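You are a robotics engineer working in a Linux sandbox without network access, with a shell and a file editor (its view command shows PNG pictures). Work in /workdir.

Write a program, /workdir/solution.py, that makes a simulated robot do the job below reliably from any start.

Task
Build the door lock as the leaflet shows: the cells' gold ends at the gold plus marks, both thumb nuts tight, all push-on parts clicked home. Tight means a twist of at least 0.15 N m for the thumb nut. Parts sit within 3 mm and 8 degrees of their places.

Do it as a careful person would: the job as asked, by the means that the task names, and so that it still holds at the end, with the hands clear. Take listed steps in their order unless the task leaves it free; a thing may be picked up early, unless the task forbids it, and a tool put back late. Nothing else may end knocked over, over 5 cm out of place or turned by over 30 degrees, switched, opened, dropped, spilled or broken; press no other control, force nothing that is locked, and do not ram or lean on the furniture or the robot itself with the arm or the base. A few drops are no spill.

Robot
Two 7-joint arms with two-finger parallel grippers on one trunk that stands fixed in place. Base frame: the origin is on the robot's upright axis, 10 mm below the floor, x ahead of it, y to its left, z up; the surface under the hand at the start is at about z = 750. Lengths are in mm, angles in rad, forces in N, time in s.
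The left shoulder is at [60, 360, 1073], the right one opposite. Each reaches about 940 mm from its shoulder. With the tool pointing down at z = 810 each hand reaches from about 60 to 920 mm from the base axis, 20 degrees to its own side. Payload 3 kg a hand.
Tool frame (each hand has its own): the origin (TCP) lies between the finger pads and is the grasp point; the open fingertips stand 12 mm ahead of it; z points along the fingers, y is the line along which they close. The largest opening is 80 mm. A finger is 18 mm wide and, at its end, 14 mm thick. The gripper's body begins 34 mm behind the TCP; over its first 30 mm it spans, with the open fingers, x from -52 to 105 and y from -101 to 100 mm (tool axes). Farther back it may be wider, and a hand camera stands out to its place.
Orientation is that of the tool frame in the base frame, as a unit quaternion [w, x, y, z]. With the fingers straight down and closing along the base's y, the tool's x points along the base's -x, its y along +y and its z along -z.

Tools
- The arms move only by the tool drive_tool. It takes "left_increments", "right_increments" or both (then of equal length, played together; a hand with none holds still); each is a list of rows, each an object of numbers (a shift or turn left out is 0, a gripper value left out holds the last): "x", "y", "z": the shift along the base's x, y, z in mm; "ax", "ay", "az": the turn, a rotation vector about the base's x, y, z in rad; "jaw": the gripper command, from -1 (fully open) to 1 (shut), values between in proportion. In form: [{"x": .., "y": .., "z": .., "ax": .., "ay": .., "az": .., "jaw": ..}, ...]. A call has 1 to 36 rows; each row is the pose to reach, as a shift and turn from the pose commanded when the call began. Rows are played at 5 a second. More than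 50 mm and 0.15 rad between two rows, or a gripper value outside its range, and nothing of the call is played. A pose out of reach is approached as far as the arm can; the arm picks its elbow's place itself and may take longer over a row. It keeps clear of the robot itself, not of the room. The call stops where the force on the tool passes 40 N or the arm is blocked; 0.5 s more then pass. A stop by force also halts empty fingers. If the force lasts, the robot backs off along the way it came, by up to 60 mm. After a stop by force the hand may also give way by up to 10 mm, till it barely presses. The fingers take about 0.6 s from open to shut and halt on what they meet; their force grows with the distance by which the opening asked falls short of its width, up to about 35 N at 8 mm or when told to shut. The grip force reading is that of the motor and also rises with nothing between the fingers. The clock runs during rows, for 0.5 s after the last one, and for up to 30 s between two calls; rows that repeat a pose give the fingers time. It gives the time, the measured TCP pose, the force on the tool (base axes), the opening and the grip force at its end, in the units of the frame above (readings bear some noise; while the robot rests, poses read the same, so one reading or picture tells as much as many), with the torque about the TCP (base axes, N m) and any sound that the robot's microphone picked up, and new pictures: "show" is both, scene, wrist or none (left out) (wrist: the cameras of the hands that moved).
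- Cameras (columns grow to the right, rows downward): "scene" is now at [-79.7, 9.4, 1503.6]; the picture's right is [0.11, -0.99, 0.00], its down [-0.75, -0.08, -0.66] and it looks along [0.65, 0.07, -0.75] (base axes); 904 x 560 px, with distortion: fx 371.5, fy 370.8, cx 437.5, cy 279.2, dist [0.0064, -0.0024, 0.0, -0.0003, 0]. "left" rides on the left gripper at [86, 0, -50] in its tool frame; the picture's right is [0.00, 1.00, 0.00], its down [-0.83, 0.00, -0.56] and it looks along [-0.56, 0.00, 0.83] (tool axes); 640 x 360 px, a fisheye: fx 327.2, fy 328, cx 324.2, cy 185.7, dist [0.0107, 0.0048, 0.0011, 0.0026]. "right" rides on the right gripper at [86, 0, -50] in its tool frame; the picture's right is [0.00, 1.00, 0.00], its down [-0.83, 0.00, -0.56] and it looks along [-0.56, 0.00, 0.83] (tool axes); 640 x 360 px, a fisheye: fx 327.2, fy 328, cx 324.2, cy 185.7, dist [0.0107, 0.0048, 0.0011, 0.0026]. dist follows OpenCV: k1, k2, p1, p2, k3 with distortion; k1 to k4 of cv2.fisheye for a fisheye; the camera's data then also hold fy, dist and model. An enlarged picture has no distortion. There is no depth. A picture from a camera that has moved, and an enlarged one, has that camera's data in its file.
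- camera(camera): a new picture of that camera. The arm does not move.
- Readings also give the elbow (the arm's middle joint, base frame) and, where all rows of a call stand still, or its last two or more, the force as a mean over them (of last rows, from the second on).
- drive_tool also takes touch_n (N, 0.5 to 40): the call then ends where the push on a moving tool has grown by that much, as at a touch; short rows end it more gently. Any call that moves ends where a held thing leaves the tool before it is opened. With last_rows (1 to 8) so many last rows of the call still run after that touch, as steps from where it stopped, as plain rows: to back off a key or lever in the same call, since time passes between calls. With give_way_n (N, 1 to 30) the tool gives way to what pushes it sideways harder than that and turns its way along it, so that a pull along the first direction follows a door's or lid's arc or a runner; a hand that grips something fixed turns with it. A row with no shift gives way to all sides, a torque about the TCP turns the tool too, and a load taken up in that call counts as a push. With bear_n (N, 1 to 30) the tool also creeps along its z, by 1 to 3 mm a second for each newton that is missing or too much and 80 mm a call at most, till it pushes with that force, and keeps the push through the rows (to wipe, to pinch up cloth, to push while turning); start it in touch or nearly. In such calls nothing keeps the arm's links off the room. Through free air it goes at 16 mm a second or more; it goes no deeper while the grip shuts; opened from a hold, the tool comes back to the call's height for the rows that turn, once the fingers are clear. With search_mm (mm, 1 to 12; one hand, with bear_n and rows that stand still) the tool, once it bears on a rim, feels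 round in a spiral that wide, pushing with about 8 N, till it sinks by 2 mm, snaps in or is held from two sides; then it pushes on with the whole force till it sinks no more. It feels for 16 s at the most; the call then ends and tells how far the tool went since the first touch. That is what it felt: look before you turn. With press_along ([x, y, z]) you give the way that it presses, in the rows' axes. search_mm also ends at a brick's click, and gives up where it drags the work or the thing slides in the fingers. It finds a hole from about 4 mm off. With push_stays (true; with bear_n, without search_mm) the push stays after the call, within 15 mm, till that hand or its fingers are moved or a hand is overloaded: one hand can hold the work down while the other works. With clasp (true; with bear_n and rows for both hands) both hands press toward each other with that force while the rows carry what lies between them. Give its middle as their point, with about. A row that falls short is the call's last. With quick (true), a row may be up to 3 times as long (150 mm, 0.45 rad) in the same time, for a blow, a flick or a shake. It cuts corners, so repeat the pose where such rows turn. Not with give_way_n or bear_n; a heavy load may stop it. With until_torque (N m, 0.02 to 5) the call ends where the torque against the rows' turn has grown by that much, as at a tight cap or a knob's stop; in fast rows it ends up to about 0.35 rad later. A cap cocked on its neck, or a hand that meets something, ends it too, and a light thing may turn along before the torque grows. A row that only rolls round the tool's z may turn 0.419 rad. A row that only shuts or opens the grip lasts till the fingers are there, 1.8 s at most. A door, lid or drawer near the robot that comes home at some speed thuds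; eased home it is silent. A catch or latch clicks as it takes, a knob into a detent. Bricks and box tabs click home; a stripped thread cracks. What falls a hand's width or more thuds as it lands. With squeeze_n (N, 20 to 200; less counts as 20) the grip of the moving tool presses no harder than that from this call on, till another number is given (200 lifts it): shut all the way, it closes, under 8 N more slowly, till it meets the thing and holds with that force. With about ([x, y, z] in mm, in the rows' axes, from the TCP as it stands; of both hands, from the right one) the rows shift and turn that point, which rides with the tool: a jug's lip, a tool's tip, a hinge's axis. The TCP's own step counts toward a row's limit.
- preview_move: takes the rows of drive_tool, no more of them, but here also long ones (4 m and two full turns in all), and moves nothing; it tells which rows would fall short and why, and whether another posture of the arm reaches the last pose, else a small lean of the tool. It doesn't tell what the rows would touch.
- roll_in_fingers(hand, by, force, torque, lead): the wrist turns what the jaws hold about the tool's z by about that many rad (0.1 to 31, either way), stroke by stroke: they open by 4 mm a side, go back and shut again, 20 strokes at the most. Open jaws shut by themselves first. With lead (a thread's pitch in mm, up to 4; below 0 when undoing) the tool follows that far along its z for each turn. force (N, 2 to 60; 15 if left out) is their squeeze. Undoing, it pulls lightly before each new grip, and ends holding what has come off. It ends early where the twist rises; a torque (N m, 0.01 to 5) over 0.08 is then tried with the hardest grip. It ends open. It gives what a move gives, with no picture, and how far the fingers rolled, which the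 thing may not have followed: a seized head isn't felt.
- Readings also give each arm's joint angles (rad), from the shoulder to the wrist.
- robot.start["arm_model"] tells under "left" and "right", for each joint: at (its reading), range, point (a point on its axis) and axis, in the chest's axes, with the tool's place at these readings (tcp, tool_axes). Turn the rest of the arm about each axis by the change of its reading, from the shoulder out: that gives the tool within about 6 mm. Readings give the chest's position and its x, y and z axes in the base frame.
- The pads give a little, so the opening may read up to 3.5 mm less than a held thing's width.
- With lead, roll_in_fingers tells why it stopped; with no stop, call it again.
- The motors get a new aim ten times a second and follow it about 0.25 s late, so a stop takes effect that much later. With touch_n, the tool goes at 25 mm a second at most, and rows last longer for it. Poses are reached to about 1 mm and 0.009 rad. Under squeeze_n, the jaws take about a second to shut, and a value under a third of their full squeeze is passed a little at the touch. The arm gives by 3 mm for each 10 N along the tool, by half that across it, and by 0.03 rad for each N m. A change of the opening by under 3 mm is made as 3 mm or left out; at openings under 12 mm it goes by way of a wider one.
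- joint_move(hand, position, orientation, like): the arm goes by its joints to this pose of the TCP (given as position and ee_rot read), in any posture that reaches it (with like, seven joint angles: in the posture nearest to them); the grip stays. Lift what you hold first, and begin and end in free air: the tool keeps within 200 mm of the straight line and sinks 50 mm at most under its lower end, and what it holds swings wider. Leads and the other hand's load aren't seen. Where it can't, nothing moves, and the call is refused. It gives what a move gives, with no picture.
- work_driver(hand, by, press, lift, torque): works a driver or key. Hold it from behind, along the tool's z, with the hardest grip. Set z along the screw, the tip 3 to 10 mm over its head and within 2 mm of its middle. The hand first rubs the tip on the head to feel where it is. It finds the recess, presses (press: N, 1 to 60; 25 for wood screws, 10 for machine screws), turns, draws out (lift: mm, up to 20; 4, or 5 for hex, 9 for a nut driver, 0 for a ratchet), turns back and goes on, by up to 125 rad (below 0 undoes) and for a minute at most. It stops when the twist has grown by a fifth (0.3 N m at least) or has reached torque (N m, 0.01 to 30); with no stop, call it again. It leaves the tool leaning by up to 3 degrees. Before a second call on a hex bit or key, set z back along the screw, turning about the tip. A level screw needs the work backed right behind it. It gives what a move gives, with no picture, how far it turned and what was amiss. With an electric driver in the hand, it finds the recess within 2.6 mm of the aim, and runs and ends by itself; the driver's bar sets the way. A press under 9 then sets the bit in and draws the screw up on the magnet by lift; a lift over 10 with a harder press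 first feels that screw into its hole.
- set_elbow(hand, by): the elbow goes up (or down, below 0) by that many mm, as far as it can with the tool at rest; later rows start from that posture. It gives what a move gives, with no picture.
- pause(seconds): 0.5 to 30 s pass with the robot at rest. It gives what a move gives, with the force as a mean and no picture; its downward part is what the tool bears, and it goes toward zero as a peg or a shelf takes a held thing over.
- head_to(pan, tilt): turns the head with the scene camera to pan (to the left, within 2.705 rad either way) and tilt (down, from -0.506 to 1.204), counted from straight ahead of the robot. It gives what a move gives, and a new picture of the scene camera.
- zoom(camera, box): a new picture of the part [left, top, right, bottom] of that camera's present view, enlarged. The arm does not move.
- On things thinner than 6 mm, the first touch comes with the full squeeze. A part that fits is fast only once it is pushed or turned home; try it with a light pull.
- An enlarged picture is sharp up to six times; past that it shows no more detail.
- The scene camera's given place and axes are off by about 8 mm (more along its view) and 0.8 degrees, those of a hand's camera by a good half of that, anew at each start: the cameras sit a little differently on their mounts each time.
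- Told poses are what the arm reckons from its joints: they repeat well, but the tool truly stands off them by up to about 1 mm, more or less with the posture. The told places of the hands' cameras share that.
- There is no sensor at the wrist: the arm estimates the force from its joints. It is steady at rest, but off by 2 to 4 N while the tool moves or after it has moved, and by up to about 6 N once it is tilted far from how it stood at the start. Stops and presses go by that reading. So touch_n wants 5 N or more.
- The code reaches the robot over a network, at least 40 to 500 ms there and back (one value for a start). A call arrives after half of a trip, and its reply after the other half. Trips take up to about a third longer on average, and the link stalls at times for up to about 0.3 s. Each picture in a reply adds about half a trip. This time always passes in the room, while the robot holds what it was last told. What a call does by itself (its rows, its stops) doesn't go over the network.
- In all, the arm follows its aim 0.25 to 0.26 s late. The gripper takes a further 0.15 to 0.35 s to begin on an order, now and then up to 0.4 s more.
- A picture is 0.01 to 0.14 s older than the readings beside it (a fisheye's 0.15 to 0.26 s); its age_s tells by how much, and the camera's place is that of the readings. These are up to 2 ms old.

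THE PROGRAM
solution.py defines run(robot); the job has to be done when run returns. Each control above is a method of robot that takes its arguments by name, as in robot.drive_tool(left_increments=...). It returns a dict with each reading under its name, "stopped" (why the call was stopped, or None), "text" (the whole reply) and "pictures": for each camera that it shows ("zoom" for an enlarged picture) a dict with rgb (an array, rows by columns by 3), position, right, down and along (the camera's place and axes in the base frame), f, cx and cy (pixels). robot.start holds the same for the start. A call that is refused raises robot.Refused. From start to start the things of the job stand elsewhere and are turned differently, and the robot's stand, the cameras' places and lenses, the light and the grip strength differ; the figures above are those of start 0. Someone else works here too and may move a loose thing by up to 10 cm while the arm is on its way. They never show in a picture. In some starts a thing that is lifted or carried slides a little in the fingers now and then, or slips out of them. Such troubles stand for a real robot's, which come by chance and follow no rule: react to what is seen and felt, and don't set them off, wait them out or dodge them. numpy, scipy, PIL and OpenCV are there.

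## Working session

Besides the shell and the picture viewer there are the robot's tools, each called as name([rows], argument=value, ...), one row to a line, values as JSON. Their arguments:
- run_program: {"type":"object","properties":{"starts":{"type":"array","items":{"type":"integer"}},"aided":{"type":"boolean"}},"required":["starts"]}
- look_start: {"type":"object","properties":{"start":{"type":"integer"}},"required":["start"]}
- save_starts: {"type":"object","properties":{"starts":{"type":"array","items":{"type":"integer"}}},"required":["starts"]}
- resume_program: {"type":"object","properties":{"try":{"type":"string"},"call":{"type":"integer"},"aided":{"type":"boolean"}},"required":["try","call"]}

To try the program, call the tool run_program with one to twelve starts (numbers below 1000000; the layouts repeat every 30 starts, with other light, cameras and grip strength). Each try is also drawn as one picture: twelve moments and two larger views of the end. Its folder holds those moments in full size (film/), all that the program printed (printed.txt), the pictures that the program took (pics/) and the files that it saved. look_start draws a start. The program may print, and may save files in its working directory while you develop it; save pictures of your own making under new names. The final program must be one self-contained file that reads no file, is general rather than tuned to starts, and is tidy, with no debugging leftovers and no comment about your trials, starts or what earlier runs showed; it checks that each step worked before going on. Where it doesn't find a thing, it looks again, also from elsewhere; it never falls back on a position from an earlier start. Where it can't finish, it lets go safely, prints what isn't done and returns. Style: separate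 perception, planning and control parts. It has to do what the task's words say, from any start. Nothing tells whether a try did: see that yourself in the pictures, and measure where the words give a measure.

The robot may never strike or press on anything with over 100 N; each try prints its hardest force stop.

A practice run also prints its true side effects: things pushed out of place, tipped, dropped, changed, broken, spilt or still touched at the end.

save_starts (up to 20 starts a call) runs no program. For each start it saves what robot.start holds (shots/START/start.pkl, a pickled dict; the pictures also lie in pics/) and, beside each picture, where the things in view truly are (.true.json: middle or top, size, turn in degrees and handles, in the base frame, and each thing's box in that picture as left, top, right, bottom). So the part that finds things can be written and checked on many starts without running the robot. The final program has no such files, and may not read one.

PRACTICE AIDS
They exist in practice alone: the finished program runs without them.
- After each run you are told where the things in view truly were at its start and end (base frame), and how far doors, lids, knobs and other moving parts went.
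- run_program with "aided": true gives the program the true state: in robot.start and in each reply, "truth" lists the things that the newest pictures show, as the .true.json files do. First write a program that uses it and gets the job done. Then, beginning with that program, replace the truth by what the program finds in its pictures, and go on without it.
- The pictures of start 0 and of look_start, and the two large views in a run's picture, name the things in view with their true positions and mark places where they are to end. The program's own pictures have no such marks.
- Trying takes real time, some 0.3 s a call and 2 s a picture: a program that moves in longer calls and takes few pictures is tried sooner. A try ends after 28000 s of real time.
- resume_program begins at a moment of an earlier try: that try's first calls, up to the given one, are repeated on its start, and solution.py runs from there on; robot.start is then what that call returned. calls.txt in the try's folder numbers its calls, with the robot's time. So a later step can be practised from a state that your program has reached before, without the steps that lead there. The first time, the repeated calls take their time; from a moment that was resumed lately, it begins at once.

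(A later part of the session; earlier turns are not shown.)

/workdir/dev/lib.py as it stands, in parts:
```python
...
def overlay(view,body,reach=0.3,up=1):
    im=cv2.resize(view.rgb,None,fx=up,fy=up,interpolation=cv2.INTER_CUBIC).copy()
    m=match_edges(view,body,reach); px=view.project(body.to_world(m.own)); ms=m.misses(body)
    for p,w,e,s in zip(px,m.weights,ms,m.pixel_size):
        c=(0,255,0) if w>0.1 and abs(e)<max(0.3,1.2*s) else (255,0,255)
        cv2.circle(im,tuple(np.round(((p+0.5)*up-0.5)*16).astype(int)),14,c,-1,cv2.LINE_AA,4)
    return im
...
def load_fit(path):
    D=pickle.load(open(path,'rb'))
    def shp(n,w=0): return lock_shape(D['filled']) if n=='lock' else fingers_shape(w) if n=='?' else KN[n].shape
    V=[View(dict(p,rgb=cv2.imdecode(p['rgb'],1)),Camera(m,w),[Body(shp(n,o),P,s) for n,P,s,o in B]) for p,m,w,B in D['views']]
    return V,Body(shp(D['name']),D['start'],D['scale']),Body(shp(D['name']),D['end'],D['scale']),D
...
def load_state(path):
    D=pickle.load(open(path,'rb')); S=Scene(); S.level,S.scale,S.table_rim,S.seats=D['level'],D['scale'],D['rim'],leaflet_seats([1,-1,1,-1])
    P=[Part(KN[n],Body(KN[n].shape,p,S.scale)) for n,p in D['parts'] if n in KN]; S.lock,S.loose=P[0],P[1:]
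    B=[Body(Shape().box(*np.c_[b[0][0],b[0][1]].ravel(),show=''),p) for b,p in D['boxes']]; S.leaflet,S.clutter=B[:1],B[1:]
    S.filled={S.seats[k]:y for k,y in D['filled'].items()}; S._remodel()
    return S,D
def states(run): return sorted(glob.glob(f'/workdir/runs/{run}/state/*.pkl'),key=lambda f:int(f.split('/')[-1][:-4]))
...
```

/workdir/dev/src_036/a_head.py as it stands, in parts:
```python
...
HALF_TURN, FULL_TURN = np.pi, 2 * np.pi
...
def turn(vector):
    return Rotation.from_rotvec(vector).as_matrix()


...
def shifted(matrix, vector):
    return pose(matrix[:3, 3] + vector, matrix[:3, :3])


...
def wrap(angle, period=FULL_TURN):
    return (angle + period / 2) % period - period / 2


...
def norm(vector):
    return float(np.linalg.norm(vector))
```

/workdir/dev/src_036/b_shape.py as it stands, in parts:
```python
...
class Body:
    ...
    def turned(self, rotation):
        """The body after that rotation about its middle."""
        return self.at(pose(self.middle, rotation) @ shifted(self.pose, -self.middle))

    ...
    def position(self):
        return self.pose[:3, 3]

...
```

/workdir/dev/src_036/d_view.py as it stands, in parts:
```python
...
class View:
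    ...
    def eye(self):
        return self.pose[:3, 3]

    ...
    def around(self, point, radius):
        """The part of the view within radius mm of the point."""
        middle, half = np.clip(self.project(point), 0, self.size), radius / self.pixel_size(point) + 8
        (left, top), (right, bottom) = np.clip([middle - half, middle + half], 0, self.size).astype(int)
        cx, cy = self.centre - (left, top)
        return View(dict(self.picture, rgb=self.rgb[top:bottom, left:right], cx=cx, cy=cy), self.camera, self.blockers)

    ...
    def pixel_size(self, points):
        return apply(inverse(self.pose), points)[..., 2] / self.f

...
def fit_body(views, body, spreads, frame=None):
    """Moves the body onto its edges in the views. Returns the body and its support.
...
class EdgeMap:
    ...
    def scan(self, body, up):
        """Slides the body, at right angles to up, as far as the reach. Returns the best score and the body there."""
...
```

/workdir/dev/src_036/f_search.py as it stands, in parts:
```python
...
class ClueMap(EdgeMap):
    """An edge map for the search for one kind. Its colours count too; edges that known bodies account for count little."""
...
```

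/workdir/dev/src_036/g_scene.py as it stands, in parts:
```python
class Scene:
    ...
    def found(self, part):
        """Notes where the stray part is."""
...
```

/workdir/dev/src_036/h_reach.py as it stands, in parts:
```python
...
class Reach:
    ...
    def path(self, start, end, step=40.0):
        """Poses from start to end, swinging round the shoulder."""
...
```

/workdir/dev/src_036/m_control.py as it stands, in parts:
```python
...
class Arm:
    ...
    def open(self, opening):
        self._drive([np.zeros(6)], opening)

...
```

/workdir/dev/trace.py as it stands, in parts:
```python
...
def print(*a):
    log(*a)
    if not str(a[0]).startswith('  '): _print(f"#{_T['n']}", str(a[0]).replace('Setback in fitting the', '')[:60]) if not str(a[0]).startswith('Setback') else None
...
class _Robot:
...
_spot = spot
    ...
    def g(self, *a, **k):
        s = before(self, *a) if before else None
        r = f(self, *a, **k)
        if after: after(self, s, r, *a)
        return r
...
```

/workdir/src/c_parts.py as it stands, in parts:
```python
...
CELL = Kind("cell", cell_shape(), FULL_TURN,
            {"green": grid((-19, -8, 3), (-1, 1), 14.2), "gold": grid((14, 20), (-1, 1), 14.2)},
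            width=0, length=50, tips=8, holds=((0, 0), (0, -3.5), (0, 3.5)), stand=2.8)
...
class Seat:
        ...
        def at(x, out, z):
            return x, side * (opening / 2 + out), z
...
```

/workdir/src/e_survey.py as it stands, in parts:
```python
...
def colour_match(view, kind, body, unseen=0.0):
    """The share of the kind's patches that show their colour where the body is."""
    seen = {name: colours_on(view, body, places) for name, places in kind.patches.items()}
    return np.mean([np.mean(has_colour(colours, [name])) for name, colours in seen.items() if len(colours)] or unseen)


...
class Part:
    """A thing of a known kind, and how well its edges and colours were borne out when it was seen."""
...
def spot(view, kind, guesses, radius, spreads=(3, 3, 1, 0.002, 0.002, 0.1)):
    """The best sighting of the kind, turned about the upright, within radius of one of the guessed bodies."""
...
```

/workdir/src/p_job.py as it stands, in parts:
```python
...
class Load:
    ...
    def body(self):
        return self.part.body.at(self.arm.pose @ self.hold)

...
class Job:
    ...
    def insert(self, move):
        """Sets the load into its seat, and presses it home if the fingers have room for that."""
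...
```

```bash
cd /workdir && cat > /tmp/l3.py <<'E'
import sys; sys.path.insert(0,'/workdir/dev')
from lib import *
for s in (134, 135, 136, 137, 138, 151, 152, 156, 157, 158, 160, 161):
    T=json.load(open(f'shots/{s}/pics/000_scene.true.json'))
    T=T if isinstance(T,list) else T.get('things',T)
    if s==134: print(str(T)[:900])
    S,D=load_state(states(f'036_start{s}')[0])
    c=[t for t in T if 'case' in t['name'] or 'base' in t['name'] or 'housing' in t['name']]
    print(s,round(S.level,1),round(S.scale,3),S.lock.body.position.round(1), [{k:v for k,v in t.items() if k not in('box',)} for t in c][:1])
E
OMP_NUM_THREADS=1 python /tmp/l3.py
```

```text
[{'name': 'door lock case', 'centre': [716.0, -5.0, 762.0], 'size': [205.0, 112.0, 39.0], 'yaw': -80.0, 'tilt': 0, 'foot_top_z': [743.0, 782.0], 'box': [352, 230, 441, 279]}, {'name': 'steel deadbolt', 'centre': [537.0, 143.0, 752.0], 'size': [68.0, 22.0, 19.0], 'yaw': 176.0, 'tilt': 0, 'foot_top_z': [743.0, 762.0], 'box': [328, 301, 342, 329]}, {'name': 'black spindle gear', 'centre': [688.0, 280.0, 761.0], 'size': [41.0, 41.0, 36.0], 'yaw': 113.0, 'tilt': 0, 'foot_top_z': [743.0, 779.0], 'box': [272, 263, 291, 280]}, {'name': 'white drive gear', 'centre': [871.0, 54.0, 752.0], 'size': [28.0, 28.0, 19.0], 'yaw': 121.0, 'tilt': 0, 'foot_top_z': [743.0, 761.0], 'box': [366, 213, 378, 223]}, {'name': 'yellow worm gear', 'centre': [683.0, 177.0, 752.0], 'size': [20.0, 20.0, 19.0], 'yaw': 72.0, 'tilt': 0, 'foot_top_z': [743.0, 761.0], 'box': [319, 264, 328, 274]}, {'name': 'green circuit boa
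134 744.1 0.974 [716.6  -4.6 744.1] [{'name': 'door lock case', 'centre': [716.0, -5.0, 762.0], 'size': [205.0, 112.0, 39.0], 'yaw': -80.0, 'tilt': 0, 'foot_top_z': [743.0, 782.0]}]
135 736.4 0.993 [671.9 113.5 736.4] [{'name': 'door lock case', 'centre': [671.0, 113.0, 756.0], 'size': [209.0, 114.0, 40.0], 'yaw': -71.0, 'tilt': 0, 'foot_top_z': [736.0, 776.0]}]
136 736.2 0.995 [672.3  28.7 736.2] [{'name': 'door lock case', 'centre': [672.0, 28.0, 756.0], 'size': [209.0, 115.0, 40.0], 'yaw': -92.0, 'tilt': 0, 'foot_top_z': [736.0, 775.0]}]
137 738.4 0.963 [594.8 -41.9 738.4] [{'name': 'door lock case', 'centre': [594.0, -42.0, 757.0], 'size': [202.0, 111.0, 38.0], 'yaw': -173.0, 'tilt': 0, 'foot_top_z': [738.0, 777.0]}]
138 743.6 0.941 [656.9  33.5 743.6] [{'name': 'door lock case', 'centre': [658.0, 34.0, 762.0], 'size': [198.0, 109.0, 38.0], 'yaw': 95.0, 'tilt': 0, 'foot_top_z': [743.0, 781.0]}]
151 736.9 0.959 [ 713.4 -107.5  736.9] [{'name': 'door lock case', 'centre': [714.0, -107.0, 755.0], 'size': [202.0, 111.0, 38.0], 'yaw': -4.0, 'tilt': 0, 'foot_top_z': [736.0, 774.0]}]
152 742.9 1.019 [731.8 100.3 742.9] [{'name': 'door lock case', 'centre': [731.0, 100.0, 762.0], 'size': [214.0, 117.0, 41.0], 'yaw': -84.0, 'tilt': 0, 'foot_top_z': [742.0, 783.0]}]
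156 736.9 1.052 [782.3 171.8 736.9] [{'name': 'door lock case', 'centre': [781.0, 172.0, 756.0], 'size': [221.0, 121.0, 42.0], 'yaw': 163.0, 'tilt': 0, 'foot_top_z': [735.0, 777.0]}]
157 735.6 1.054 [735.8 181.8 735.6] [{'name': 'door lock case', 'centre': [735.0, 182.0, 756.0], 'size': [221.0, 121.0, 42.0], 'yaw': 6.0, 'tilt': 0, 'foot_top_z': [735.0, 777.0]}]
158 734.3 1.073 [688.6 147.2 734.3] [{'name': 'door lock case', 'centre': [688.0, 147.0, 754.0], 'size': [226.0, 124.0, 43.0], 'yaw': -4.0, 'tilt': 0, 'foot_top_z': [733.0, 776.0]}]
160 748.6 0.984 [845.4  67.8 748.6] [{'name': 'door lock case', 'centre': [845.0, 68.0, 768.0], 'size': [206.0, 113.0, 39.0], 'yaw': 117.0, 'tilt': 0, 'foot_top_z': [748.0, 787.0]}]
161 737.8 1.066 [510.7  67.4 737.8] [{'name': 'door lock case', 'centre': [510.0, 67.0, 758.0], 'size': [225.0, 123.0, 43.0], 'yaw': 26.0, 'tilt': 0, 'foot_top_z': [736.0, 779.0]}]
```

```bash
cd /workdir && cat > /tmp/l4.py <<'E'
import sys; sys.path.insert(0,'/workdir/dev')
from lib import *
for s in (134, 135, 136, 137, 138, 151, 152, 156, 157, 158, 160, 161):
    out=[]
    for f in sorted(glob.glob(f'runs/036_start{s}/fits/*inspect*'))[-7:-1]:
        D=pickle.load(open(f,'rb')); n=int(f.split('/')[-1][:4])
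        L=pickle.load(open(f'runs/036_start{s}/fits/{n-1:04d}_follow_lock.pkl','rb'))
        R=L['end'][:3,:3]; d=R.T@(D['end']-D['start'])[:3,3]; eye=R.T@(np.array(D['views'][0][0]['position'])-D['end'][:3,3])
        out.append(f"{D['name'][:3]} {d[0]:+.1f},{d[1]:+.1f} @{np.degrees(np.arctan2(eye[1],eye[0])):.0f}")
    print(s,' | '.join(out))
E
OMP_NUM_THREADS=1 python /tmp/l4.py
```

```text
134 rel -0.0,-0.1 @-89 | buz +0.1,+0.3 @-13 | cel +2.1,-0.2 @1 | cel -0.1,+1.3 @-1 | cel +0.3,-0.2 @-1 | cel -0.3,+1.1 @-179
135 rel +0.1,-0.4 @-90 | buz +0.2,+0.3 @-179 | cel +0.1,-0.7 @-180 | cel +0.2,+1.0 @-179 | cel -0.1,-0.3 @1 | cel +0.4,+0.4 @-179
136 rel -0.0,+0.3 @91 | buz +0.1,+0.0 @0 | cel +1.5,-0.3 @1 | cel +0.0,+0.7 @-1 | cel -0.2,-0.3 @-1 | cel -0.2,+0.2 @-0
137 rel -0.1,+0.3 @90 | buz -0.0,+0.1 @2 | cel +0.1,-1.0 @-0 | cel -2.0,+0.1 @-179 | cel -0.4,-0.7 @2 | cel -1.6,-0.0 @-180
138 rel +0.0,+0.2 @90 | buz +0.0,+0.4 @-179 | cel +0.2,-1.4 @178 | cel -1.3,-0.0 @179 | cel +0.0,-1.7 @178 | cel -0.3,-0.2 @180
151 rel -0.5,-0.4 @-90 | buz +0.0,+0.2 @-13 | cel +0.5,-0.5 @1 | cel -0.4,+1.4 @-179 | cel -0.2,-0.2 @0 | cel -1.0,-0.1 @-179
152 rel -0.2,-0.4 @-91 | buz +0.1,+0.4 @0 | cel +2.2,-0.3 @0 | cel -0.3,+0.9 @-1 | cel -0.1,-0.1 @0 | cel -0.0,+0.7 @-0
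156 rel -0.2,+0.9 @91 | buz -0.1,+0.3 @166 | cel +0.2,-1.1 @-180 | cel -1.6,-0.0 @180 | cel -0.2,-1.6 @178 | cel -1.6,+0.1 @-179
157 rel -0.1,-0.4 @-89 | buz +0.1,+0.5 @180 | cel +0.3,-0.7 @-158 | cel +0.1,+0.3 @179 | cel -0.5,-1.5 @179 | cel -0.3,-0.1 @1
158 rel -0.0,+0.6 @90 | buz -0.0,+0.5 @-179 | cel +0.6,-0.1 @1 | cel +0.4,+1.4 @-179 | cel +0.7,-0.1 @1 | cel +0.2,+1.5 @-179
160 rel -0.4,-0.9 @-89 | buz +0.5,+0.4 @-180 | cel +0.0,-0.4 @180 | cel -0.2,+0.2 @179 | cel +0.3,-0.1 @180 | cel -0.7,-0.1 @179
161 rel -0.3,-0.1 @-89 | buz -0.2,+0.6 @-179 | cel +0.0,-1.4 @180 | cel +0.5,+0.3 @-179 | cel +0.1,-0.3 @1 | cel +0.6,+0.8 @-179
```

```bash
cd /workdir && cat src/e_survey.py; cat /tmp/st.py; cat /tmp/cs.py
```

```text
# Ranges of hue (degrees), saturation and brightness.
COLOURS = {"red": ((-25, 18), (0.45, 1), (0.25, 2)), "gold": ((14, 65), (0.36, 1), (0.2, 2)),
           "green": ((85, 178), (0.3, 1), (0.15, 2)), "blue": ((180, 250), (0.36, 1), (0.35, 2)),
           "black": ((-30, 330), (0, 0.45), (0, 0.42)), "grey": ((-30, 330), (0, 0.3), (0.25, 2)),
           "white": ((-30, 330), (0, 0.25), (0.5, 2)), "paper": ((-30, 330), (0, 0.25), (0.72, 2))}


def has_colour(rgb, names):
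    """Which of the pixels, 0 to 1 with white at 1, have one of the named colours."""
    hsv = cv2.cvtColor(np.float32(rgb).reshape(1, -1, 3), cv2.COLOR_RGB2HSV).reshape(rgb.shape)
    hsv[..., 0] = (hsv[..., 0] + 30) % 360 - 30
    ranges = [np.transpose(COLOURS[name]) for name in names]
    return np.any([np.all((hsv >= low) & (hsv <= high), axis=-1) for low, high in ranges], axis=0)


def colours_on(view, body, places):
    """The colours of those of the body's places that are in sight, with white at 1."""
    colours = view.colours(view.project(body.to_world(places))) / view.camera.white
    return colours[view.shows(body, places)]


def colour_match(view, kind, body, unseen=0.0):
    """The share of the kind's patches that show their colour where the body is."""
    seen = {name: colours_on(view, body, places) for name, places in kind.patches.items()}
    return np.mean([np.mean(has_colour(colours, [name])) for name, colours in seen.items() if len(colours)] or unseen)


@dataclass(eq=False)
class Part:
    """A thing of a known kind, and how well its edges and colours were borne out when it was seen."""
    kind: Kind
    body: Body
    support: float = 1.0
    colour: float = 1.0

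    @property
    def merit(self):
        return self.support + 0.7 * self.colour


def spot(view, kind, guesses, radius, spreads=(3, 3, 1, 0.002, 0.002, 0.1)):
    """The best sighting of the kind, turned about the upright, within radius of one of the guessed bodies."""
    size, period = guesses[0].radius, kind.repeat if guesses[0].is_upright else HALF_TURN
    view = view.around(guesses[0].middle, 1.1 * size + radius)
    grain = max(0.8, size / 35)
    count = int(period * size / (4 * grain)) + 1
    yaws = period * wrap(np.arange(count) / count, 1)
    ranked = search_level(view, [guess.turned(turn(Z * yaw)) for guess in guesses for yaw in yaws], radius, grain)[:12]
    ranked.sort(key=lambda found: -found[0] - 0.3 * colour_match(view, kind, found[1]))
    fits = [fit_body([view], body, spreads) for _, body in ranked[:2]]
    return max((Part(kind, body, share, colour_match(view, kind, body)) for body, share in fits), key=lambda part: part.merit)


def stitch(pictures):
    """Joins enlarged pictures of one camera into one picture."""
    focal = pictures[0]["f"]
    spans = [(np.array([(0, 0), p["rgb"].shape[1::-1]]) - (p["cx"], p["cy"])) * focal / p["f"] for p in pictures]
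    low, high = np.min(spans, axis=(0, 1)), np.max(spans, axis=(0, 1))
    size = tuple(int(length) for length in high - low)
    rgb = np.zeros((size[1], size[0], 3), np.uint8)
    for picture, span in zip(pictures, spans):
        matrix = np.c_[np.eye(2) * focal / picture["f"], span[0] - low]
        cv2.warpAffine(picture["rgb"], matrix, size, rgb, borderMode=cv2.BORDER_TRANSPARENT)
    return dict(pictures[0], rgb=rgb, cx=-low[0], cy=-low[1])


def regions(mask, least=30):
    """The pixels of each connected region of the mask, the largest first."""
    _, labels, stats, _ = cv2.connectedComponentsWithStats(mask.astype(np.uint8), connectivity=4)
    found = [np.argwhere(labels[top:top + height, left:left + width] == label)[:, ::-1] + (left, top)
             for label, (left, top, width, height, area) in enumerate(stats) if label and area >= least]
    return sorted(found, key=len, reverse=True)


def hull_mask(pixels, shape):
    hull = cv2.convexHull(np.round(pixels).astype(np.int32))
    return cv2.fillConvexPoly(np.zeros(shape, np.uint8), hull, 1).astype(bool)


LEAFLET_LEAN = 0.46


class Survey:
    """The table as the head's camera shows it: where it is bare, and what lies on it."""
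    SHRINK = 2

    def __init__(self, view, level):
        self.view, self.level = view, level
        rgb = cv2.GaussianBlur(view.rgb, (0, 0), 1.2)[::self.SHRINK, ::self.SHRINK].astype(np.float32)
        brightness = rgb.min(axis=2)
        view.camera.white = np.median(rgb[brightness >= np.percentile(brightness, 97)], axis=0)
        self.rgb = rgb / view.camera.white
        contrast = self._contrast(rgb)
        bare = np.linalg.norm(contrast, axis=2) < 1
        self.shadow = (contrast[..., 0] < 0) & (np.linalg.norm(contrast * (0.25, 0.6, 0.6), axis=2) < 1)
        rim = cv2.convexHull(regions(cv2.erode(bare.astype(np.uint8), np.ones((7, 7))))[0])[:, 0]
        self.table, self.table_rim = hull_mask(rim, bare.shape), self._on_table(rim)
        self.unexplained = self.table & ~bare
        self.leaflet = self._leaflet()

    @staticmethod
    def _contrast(rgb):
        """How each pixel differs in brightness and tint from the table, whose tone changes slowly across the picture."""
        red, green, blue = np.log(rgb + 12).transpose(2, 0, 1)
        tone = np.dstack([(red + green + blue) / 0.66, (blue - red) / 0.1, (2 * green - red - blue) / 0.1])
        height, width = red.shape
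        usual = np.median(tone[height // 3:height * 3 // 4, width // 3:width * 2 // 3], axis=(0, 1))
        for limit in (1.5, 1.2, 1.0):
            bare = np.linalg.norm(tone - usual, axis=2) < limit
            sums = cv2.resize(np.dstack([tone * bare[..., None], bare]), None, fx=0.125, fy=0.125, interpolation=cv2.INTER_AREA)
            sums = cv2.resize(cv2.GaussianBlur(sums, (0, 0), 4), (width, height))
            usual = sums[..., :3] / (sums[..., 3:] + 1e-6)
        return tone - usual

    def _on_table(self, pixels, height=0.0):
        return self.view.on_level(np.asarray(pixels) * self.SHRINK, self.level + height)

    def _leaflet(self):
        """The leaflet with the room behind it, leaning back from its lower edge, as a list of no or one body."""
        papers = regions(self.unexplained & has_colour(self.rgb, ["paper"]), least=1500)
        if not papers:
            return []
        columns = np.unique(papers[0][:, 0])
        rim = np.array([(column, papers[0][papers[0][:, 0] == column, 1].max()) for column in columns])
        half = len(rim) // 2
        slope = np.median((rim[-half:, 1] - rim[:half, 1]) / (rim[-half:, 0] - rim[:half, 0]))
        line = slope * columns + np.median(rim[:, 1] - slope * columns)
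        ends = np.c_[columns, line + 3][np.abs(rim[:, 1] - line) < 2][[0, -1]]
        above = papers[0][papers[0][:, 1] < np.interp(papers[0][:, 0], columns, line)]
        self._explain(np.vstack([above, ends]))
        left, right = self._on_table(ends)
        wall = Shape().box(0, 150, -3, norm(left - right) + 3, 0, 340, show="").placed(pose(rotation=turn(Y * LEAFLET_LEAN)))
        return [Body(wall, flat_pose(*right, np.arctan2(right[0] - left[0], left[1] - right[1])))]

    def _explain(self, pixels):
        self.unexplained &= cv2.dilate(hull_mask(pixels, self.table.shape).astype(np.uint8), np.ones((5, 5))) == 0

    def _outline(self, body):
        return self.view.project(body.to_world(body.shape.outline(body.to_own(self.view.eye))[0])) / self.SHRINK

    def _sightings(self, kind, tilt, scales):
        """The best sighting of the kind, so tilted, in each region that has its colours and is large enough."""
        mask = np.zeros(self.table.shape, np.uint8)
        mask[self.unexplained] = has_colour(self.rgb[self.unexplained], kind.patches)
        model = Body(kind.shape, pose(rotation=turn(Y * tilt)), np.mean(scales)).resting_on(kind.stand)
        spreads = (5, 5, 0.1, 0.002, 0.002, 0.1, 1e-4 + np.ptp(scales) / 3)
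        for region in regions(cv2.morphologyEx(mask, cv2.MORPH_CLOSE, np.ones((3, 3)))):
            points = self._on_table(region, model.middle[2])
            guess = shifted(model.pose, (points.min(axis=0) + points.max(axis=0)) / 2 - model.middle)
            outline = np.float32(self._outline(model.at(guess)))
            colours = self.rgb[region[:, 1], region[:, 0]]
            if len(region) < 0.3 * cv2.contourArea(cv2.convexHull(outline)):
                continue
            if not all(has_colour(colours, [name]).any() for name in kind.patches):
                continue
            surplus = cv2.minEnclosingCircle(np.float32(region))[1] - cv2.minEnclosingCircle(outline)[1]
            radius = abs(surplus) * self.SHRINK * self.view.pixel_size(guess[:3, 3]) + 8
            yield spot(self.view, kind, [Body(kind.shape, guess, scale) for scale in scales], radius, spreads)

    def find(self, kinds, scales):
        """A part of each of the kinds that shows, upright or lying; a kind may be listed several times."""
        wanted, found = list(kinds), []
        sightings = [part for kind in dict.fromkeys(kinds) for tilt in kind.postures for part in self._sightings(kind, tilt, scales)]
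        for part in sorted(sightings, key=lambda part: -part.merit):
            outline = self._outline(part.body)
            free = np.mean(self.unexplained[hull_mask(outline, self.table.shape)])
            if part.kind in wanted and part.merit > (1.24 if part.kind.shiny else 0.9) and free > 0.5:
                wanted.remove(part.kind)
                found.append(part)
                self._explain(outline)
        return found

    def clutter(self, height=14):
        """A box round each thing that is still unexplained."""
        boxes, mask = [], np.uint8(self.unexplained & ~self.shadow)
        for region in regions(cv2.morphologyEx(mask, cv2.MORPH_OPEN, np.ones((5, 5))), 60):
            (x, y), (length, width), angle = cv2.minAreaRect(np.float32(self._on_table(region, height / 3)[:, :2]))
            shape = Shape().box(-length / 2, length / 2, -width / 2, width / 2, 0, height, show="")
            boxes.append(Body(shape, flat_pose(x, y, self.level, np.radians(angle))))
        return boxes

import sys,re,glob,collections,numpy as np
S=collections.defaultdict(list); M=collections.defaultdict(list); H=collections.defaultdict(list); I=collections.defaultdict(list); L=collections.defaultdict(list)
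for f in sorted(sum((glob.glob(f'/workdir/runs/{r}_start*/trace.txt') for r in sys.argv[1:]),[])):
    tri=[]
    for l in open(f):
        if m:=re.search(r'spot (.*?) \[.*sup (\S+) col (\S+)',l): S[m[1]].append((float(m[2]),float(m[3])))
        if ' ready ' in l or ' survey ' in l:
            for k,v in re.findall(r"\('(.*?)', (\S+?)\)",l): M[k].append(float(v))
        if m:=re.search(r'hunt (.*?) \[.*sup (\S+) col (\S+)',l): H[m[1]].append((float(m[2]),float(m[3])))
        if m:=re.search(r'inspect (.*?) \[.*sup (\S+)',l): I[m[1]].append(float(m[2]))
        if m:=re.search(r'see_load (.*?) \[.*sup (\S+)',l):
            tri.append(float(m[2]))
            if len(tri)==3: L[m[1]].append(max(tri)); tri=[]
for k in S: print(k,len(S[k]),'spot',sorted(S[k])[:3],'med',np.median(S[k],0)[0].round(2),'| merit',sorted(M[k])[:4],'| insp',sorted(I[k])[:3],'| load',sorted(L[k])[:3])
import sys; sys.path.insert(0,'/workdir/dev')
from lib import *
R=[]
for f in sorted(glob.glob('/workdir/runs/03[356]_start*/trace.txt')):
    for l in open(f):
        if 'spot cell' in l:
            V,a,b,D=load_fit(f[:-9]+f'fits/{int(l.split()[0][1:]):04d}_spot.pkl'); p=spot(V[0],CELL,[a.at(shifted(a.pose,Z*2.8))],12); R.append((float(l.split()[-3]),p.support,p.colour))
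R=np.array(R); print(len(R),np.percentile(R,[0,3,10,50],axis=0).round(2))
```

```bash
cd /workdir && cat src/f_search.py; cat dev/ed.py; python /tmp/st.py 2>&1 | tail -70 | cut -c1-170
```

```text
def orientations(kind, step):
    """Rotations, about step apart, that cover all the ways in which a part of the kind can lie."""
    def round_about(angle, length):
        return stations(0, length + 1e-6, step)[:-1] * angle / (length + 1e-6)

    pitches, spins = stations(0, np.pi / 2, step), (0, HALF_TURN)
    if kind is not CELL:
        pitches, spins = np.r_[pitches, np.pi / 2 + pitches[1:]], round_about(kind.symmetry, kind.symmetry)
    return [Rotation.from_euler("ZYZ", (yaw, pitch, spin)).as_matrix()
            for pitch in pitches for yaw in round_about(FULL_TURN, FULL_TURN * np.sin(pitch)) for spin in spins]


def leading(scored, count, apart):
    """The bodies of the best (score, body) pairs, as far as they are apart from each other."""
    kept = []
    for _, body in sorted(scored, key=lambda pair: -pair[0]):
        if len(kept) < count and all(apart(body, other) for other in kept):
            kept.append(body)
    return kept


def fit_apart(views, body):
    """Fits the body to views from different postures of the arm, which disagree a little. Returns the views made to agree, and it."""
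    for shift, angle in ((1.0, 0.08), (0.4, 0.03)):
        frame = pose(body.middle)
        misses = np.array([fit_body([view], body, (shift,) * 3 + (angle / 3,) * 3, frame)[0].middle for view in views]) - body.middle
        views = [view.moved(misses.mean(axis=0) - miss) for view, miss in zip(views, misses)]
        body = body.at(shifted(body.pose, misses.mean(axis=0)))
        body, _ = fit_body(views, body, (0.3,) * 3 + (angle,) * 3, frame)
    return views, body


class ClueMap(EdgeMap):
    """An edge map for the search for one kind. Its colours count too; edges that known bodies account for count little."""

    def __init__(self, view, shrink, reach, kind, known):
        super().__init__(view, shrink, reach)
        coloured = np.float32(has_colour(view.smooth / view.camera.white, kind.patches))
        coloured = cv2.resize(coloured, None, fx=1 / self.shrink, fy=1 / self.shrink, interpolation=cv2.INTER_AREA)
        self.tint = np.pad(coloured, (self.reach, self.reach + 2))
        borders = np.abs(cv2.GaussianBlur(self.tint, (0, 0), 1.5) - 0.5) < 0.3 * set(kind.patches).isdisjoint(CASE.patches)
        for body in known:
            cells = self._cells(body, 9000) + (0, self.reach, self.reach)
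            layer, u, v = cells[~borders[cells[:, 2], cells[:, 1]]].T
            for turned, right, down in product((-1, 0, 1), repeat=3):
                near = (layer + turned) % self.DIRECTIONS, v + down, u + right
                self.layers[near] = np.minimum(self.layers[near], 0.15)

    def scores(self, body):
        pixels = self.view.project(body.skin[::len(body.shape.skin) // 50 | 1])
        cells = np.clip(pixels, 0, self.view.size - 1) // self.shrink
        return super().scores(body) + 0.4 * self._tally(self.tint[None], np.c_[0 * cells[:, 0], cells].astype(int))


class Hunt:
    """The search, in views from several sides, for a part that may lie any way up among the known bodies."""
    RADIUS, HEIGHT = 50, 48

    def __init__(self, views, lost, known, level):
        self.views, self.kind, self.last, self.known, self.level = views, lost.kind, lost.body, known, level
        self.grain = max(1.0, lost.body.radius / 13)
        self.sketch = replace(lost.body, shape=lost.body.shape.blank()) if lost.kind.teeth else lost.body

    def _slider(self, middle, radius, heights, grain):
        """A function that tries the part, in a given rotation, at every place near middle, and gives the best score and body."""
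        span = stations(-radius, radius, 0.8 * grain)
        places = np.array(list(product(middle[0] + span, middle[1] + span, stations(*heights, 1.2 * grain))))
        lookups = []
        for view in self.views:
            shifts = view.project(places) - view.project(middle)
            clues = ClueMap(view, grain / view.pixel_size(middle), np.abs(shifts).max(), self.kind, self.known)
            lookups.append((clues, *(np.round(shifts / clues.shrink).astype(int) + clues.reach).T))

        def slide(rotation):
            body = self.sketch.at(pose(rotation=rotation[:3, :3]))
            body = body.at(shifted(body.pose, middle - body.middle))
            scores = sum(clues.scores(body)[v, u] for clues, u, v in lookups)
            scores[places[:, 2] < middle[2] - body.bottom + self.level - 2 * grain] = 0
            return scores.max(), body.at(shifted(body.pose, places[scores.argmax()] - middle))

        return slide

    def _apart(self, body, other):
        return norm(offset(self.kind.alike(body, other.pose).pose, other.pose)[3:]) > 0.4

    def _guesses(self, middle):
        """The likeliest few ways for the part to lie about there."""
        doubt, random = 0.55 * self.last.radius, np.random.default_rng(0)
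        slide = self._slider(middle, doubt, (middle[2] - doubt, middle[2] + doubt), self.grain)
        scored = [slide(rotation) for rotation in orientations(self.kind, 0.35)]
        for count, spread in ((20, 0.12), (10, 0.06)):
            jolts = [np.eye(3), *turn(random.normal(0, spread, (20, 3)))]
            scored = [slide(jolt @ body.pose[:3, :3]) for body in leading(scored, count, self._apart) for jolt in jolts]
        return leading(scored, 4, self._apart)

    def _overlap(self, body):
        """How much deeper than the fits' errors allow the body reaches into the table, the case's floor or a known body."""
        below = np.array([(*body.middle[:2], self.level + FLOOR / 2)])
        ground = self.level + FLOOR * any(other.distance(below) < 0 for other in self.known)
        return max(0, ground - body.bottom - 2.5, *(-other.distance(body.skin[::3]) - 1.5 for other in self.known))

    def _examine(self, guess):
        """Fits the guess. Returns how much speaks for it, and the part."""
        views, spreads = [view.behind(*self.known) for view in self.views], (self.grain,) * 3 + (0.08,) * 3
        fits = [fit_body(views, self.last.at(guess.pose @ flat_pose(0, 0, 0, k * self.kind.repeat / 3)), spreads, pose(guess.middle))
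                for k in range(3 if self.kind.teeth else 1)]
        views, body = fit_apart(views, max(fits, key=lambda fit: fit[1])[0])
        quality, overlap = likeness(views, body), self._overlap(body)
        inside = body.middle + 0.7 * (body.skin[::9] - body.middle)
        tinted = np.mean([has_colour(view.colours(view.project(inside)) / view.camera.white, self.kind.patches) for view in views])
        colour = (tinted + np.mean([colour_match(view, self.kind, body, unseen=tinted) for view in views])) / 2
        in_sight = np.mean([len(view.edges_of(body)[0]) for view in views]) / len(body.shape.edges)
        evidence = 2 * in_sight * (quality - 0.45) + 0.5 * colour - 0.05 * overlap
        return evidence, Part(self.kind, self.kind.alike(body, self.last.pose), quality - 0.05 * overlap, colour)

    def near(self, point):
        """The likeliest sighting of the part near the point: lying anyhow, or that turned over, or upright."""
        def likeliest():
            return max(tried, key=lambda pair: pair[0])[1]

        rough, fine = (self._slider(point, self.RADIUS, (self.level, self.level + self.HEIGHT), grain)
                       for grain in (1.8 * self.grain, self.grain))
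        places = leading(map(rough, orientations(self.kind, 0.53)), 2, lambda a, b: norm(a.middle - b.middle) > 0.8 * a.radius)
        tried = [self._examine(guess) for place in places for guess in self._guesses(place.middle)]
        turned_over = [fine(likeliest().body.flipped(k * np.pi / 2).pose)[1] for k in (1, 2, 3)]
        upright = leading((fine(turn(Z * yaw)) for yaw in stations(0, self.kind.symmetry, 0.1)), 2, self._apart)
        tried += map(self._examine, turned_over + upright)
        return likeliest()

    @staticmethod
    def convinces(part):
        return part.support > 0.62 if part.kind.shiny else part.support > 0.56 and part.colour > 0.5
def edit(p,*pairs):
    p=p if p[0]=='/' else '/workdir/'+p; s=open(p).read()
    for a,b in zip(pairs[::2],pairs[1::2]):
        if isinstance(a,tuple):
            i=s.index(a[0]); j=s.index(a[1],i+1) if a[1] else len(s); s=s[:i]+b+s[j:]
        else:
            assert s.count(a)==1,(s.count(a),a); s=s.replace(a,b)
    open(p,'w').write(s)
```

```bash
cd /workdir && python /tmp/st.py 033 035 036 2>&1 | cut -c1-200; cat > /tmp/cs.py <<'E'
import sys; sys.path.insert(0,'/workdir/dev')
from lib import *
import lib
R=[]
def spot2(view, kind, guesses, radius, spreads=(3, 3, 1, 0.002, 0.002, 0.1)):
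    size, period = guesses[0].radius, kind.repeat if guesses[0].is_upright else HALF_TURN
    view = view.around(guesses[0].middle, 1.1 * size + radius)
    grain = max(0.8, size / 35)
    count = int(period * size / (4 * grain)) + 1
    yaws = period * wrap(np.arange(count) / count, 1)
    px=view.pixel_size(guesses[0].middle); M=ClueMap(view,grain/px,radius/px,kind,[])
    ranked = sorted((M.scan(guess.turned(turn(Z * yaw)),Z) for guess in guesses for yaw in yaws), key=lambda f:-f[0])[:12]
    ranked.sort(key=lambda found: -found[0] - 0.3 * colour_match(view, kind, found[1]))
    fits = [fit_body([view], body, np.multiply(spreads,k)) for (_, body),k in zip(ranked[:1]+ranked[:2],(0.3,1,1))]
    return max((Part(kind, body, share, colour_match(view, kind, body)) for body, share in fits), key=lambda part: part.merit)
for f in sorted(glob.glob('/workdir/runs/03[356]_start*/trace.txt')):
    for l in open(f):
        if 'spot cell' in l:
            n=int(l.split()[0][1:]); V,a,b,D=load_fit(f[:-9]+f'fits/{n:04d}_spot.pkl'); g=a.at(shifted(a.pose,Z*2.8)); p=spot(V[0],CELL,[g],12); q=spot2(V[0],CELL,[g],12); c,s=fit_body(V,g,(1.5,1.5,1,.002,.002,.05))
            R.append((p.support,p.colour,q.support,q.colour,s,colour_match(V[0],CELL,c)))
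            if p.support<.66 or p.colour<.7 or norm(p.body.position-q.body.position)>1.5: print(f[14:26],n,np.round(R[-1],2),(q.body.position-p.body.position).round(1),(c.position-p.body.position).round(1))
R=np.array(R); print(len(R),np.percentile(R,[0,3,10,50],axis=0).round(2))
E
OMP_NUM_THREADS=1 python /tmp/cs.py
```

```text
circuit board 30 spot [(0.65, 1.0), (0.73, 1.0), (0.73, 1.0)] med 0.8 | merit [] | insp [0.73, 0.74, 0.75] | load [0.59, 0.64, 0.7]
deadbolt 31 spot [(0.77, 1.0), (0.78, 0.92), (0.79, 0.75)] med 0.94 | merit [] | insp [0.79, 0.84, 0.84] | load [0.85, 0.88, 0.88]
yellow gear 40 spot [(0.86, 1.0), (0.87, 1.0), (0.87, 1.0)] med 0.89 | merit [0.92, 0.95, 0.98, 0.98] | insp [0.85, 0.85, 0.86] | load [0.5, 0.86, 0.89]
white gear 37 spot [(0.0, 0.0), (0.01, 1.0), (0.84, 1.0)] med 0.87 | merit [] | insp [0.58, 0.79, 0.8] | load [0.89, 0.89, 0.89]
black gear 32 spot [(0.8, 1.0), (0.81, 1.0), (0.81, 1.0)] med 0.84 | merit [] | insp [0.74, 0.77, 0.77] | load [0.67, 0.71, 0.71]
sensor 103 spot [(0.02, 0.0), (0.76, 1.0), (0.77, 1.0)] med 1.0 | merit [1.2, 1.21, 1.21, 1.22] | insp [0.85, 0.86, 0.86] | load [0.76, 0.77, 0.89]
motor 28 spot [(0.16, 0.33), (0.78, 1.0), (0.81, 1.0)] med 0.84 | merit [] | insp [0.84, 0.86, 0.87] | load [0.81, 0.85, 0.86]
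gear cover 33 spot [(0.79, 1.0), (0.82, 1.0), (0.83, 1.0)] med 0.88 | merit [] | insp [0.75, 0.77, 0.77] | load [0.71, 0.75, 0.76]
thumb nut 57 spot [(0.1, 0.67), (0.41, 0.5), (0.47, 1.0)] med 0.97 | merit [0.97, 1.0, 1.03, 1.08] | insp [0.79, 0.8, 0.8] | load [0.64, 0.65, 0.67]
button 28 spot [(0.92, 1.0), (0.93, 1.0), (0.94, 1.0)] med 0.96 | merit [] | insp [0.89, 0.91, 0.92] | load [0.83, 0.86, 0.86]
knob 26 spot [(0.77, 1.0), (0.79, 1.0), (0.8, 0.5)] med 0.88 | merit [] | insp [0.78, 0.8, 0.81] | load [0.98, 0.98, 0.99]
relay 32 spot [(0.04, 0.0), (0.84, 1.0), (0.85, 1.0)] med 0.96 | merit [] | insp [0.61, 0.69, 0.73] | load [0.94, 0.94, 0.96]
buzzer 25 spot [(0.92, 1.0), (0.93, 1.0), (0.93, 1.0)] med 0.97 | merit [] | insp [0.84, 0.84, 0.88] | load [0.85, 0.87, 0.88]
cell 103 spot [(0.6, 0.0), (0.66, 1.0), (0.72, 1.0)] med 0.94 | merit [1.26, 1.27, 1.27, 1.29] | insp [0.5, 0.62, 0.73] | load [0.71, 0.79, 0.79]
battery cover 43 spot [(0.76, 0.73), (0.8, 0.93), (0.82, 0.93)] med 0.89 | merit [] | insp [0.58, 0.6, 0.77] | load [0.75, 0.75, 0.76]
case 19 spot [(0.65, 1.0), (0.7, 1.0), (0.7, 1.0)] med 0.74 | merit [] | insp [] | load []
033_start121 697 [0.91 1.   0.98 0.83 0.66 1.  ] [0.  2.4 0.5] [ 0.1 -0.4  0. ]
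033_start123 699 [0.86 1.   0.98 0.92 0.86 1.  ] [-1.3  3.2 -0.2] [ 0.  -0.   0.1]
033_start131 620 [0.6  1.   0.96 1.   0.94 1.  ] [  3.1 -10.7   0.4] [  3.1 -10.5   0.7]
036_start136 573 [0.62 1.   0.65 1.   0.57 1.  ] [-0.   0.   0.1] [-0.   0.1  0.1]
036_start151 693 [0.91 1.   0.98 0.83 0.9  1.  ] [-0.   2.5  0.5] [ 0.1  0.1 -0.1]
036_start157 649 [0.8  0.33 0.92 1.   0.91 1.  ] [-0.   0.1 -0.1] [-0.   0.1 -0.2]
036_start158 709 [0.87 1.   0.88 0.92 0.89 0.92] [-0.3  2.2 -0.3] [-0.3  2.2 -0.3]
103 [[0.6  0.33 0.65 0.75 0.57 0.58]
 [0.73 0.79 0.78 0.83 0.69 0.75]
 [0.83 0.83 0.84 0.83 0.84 0.83]
 [0.91 1.   0.93 1.   0.91 1.  ]]
```

```bash
cd /workdir && sed -n '1,/^for f in/p' /tmp/cs.py | head -n -1 > /tmp/cs2.py && cat >> /tmp/cs2.py <<'E'
ims=[]
for r,n in (('033_start121',697),('033_start123',699),('036_start151',693),('036_start158',709),('036_start136',573)):
    V,a,b,D=load_fit(f'runs/{r}/fits/{n:04d}_spot.pkl'); g=a.at(shifted(a.pose,Z*2.8)); p=spot(V[0],CELL,[g],12); q=spot2(V[0],CELL,[g],12)
    v=V[0].around(g.middle,36); ims.append(np.vstack([cv2.resize(overlay(v,x.body),(320,320),interpolation=cv2.INTER_AREA)[60:260] for x in (p,q)]))
cv2.imwrite('/tmp/a.png',np.hstack(ims)[...,::-1])
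E
OMP_NUM_THREADS=1 python /tmp/cs2.py
```

```text
(no output)
```

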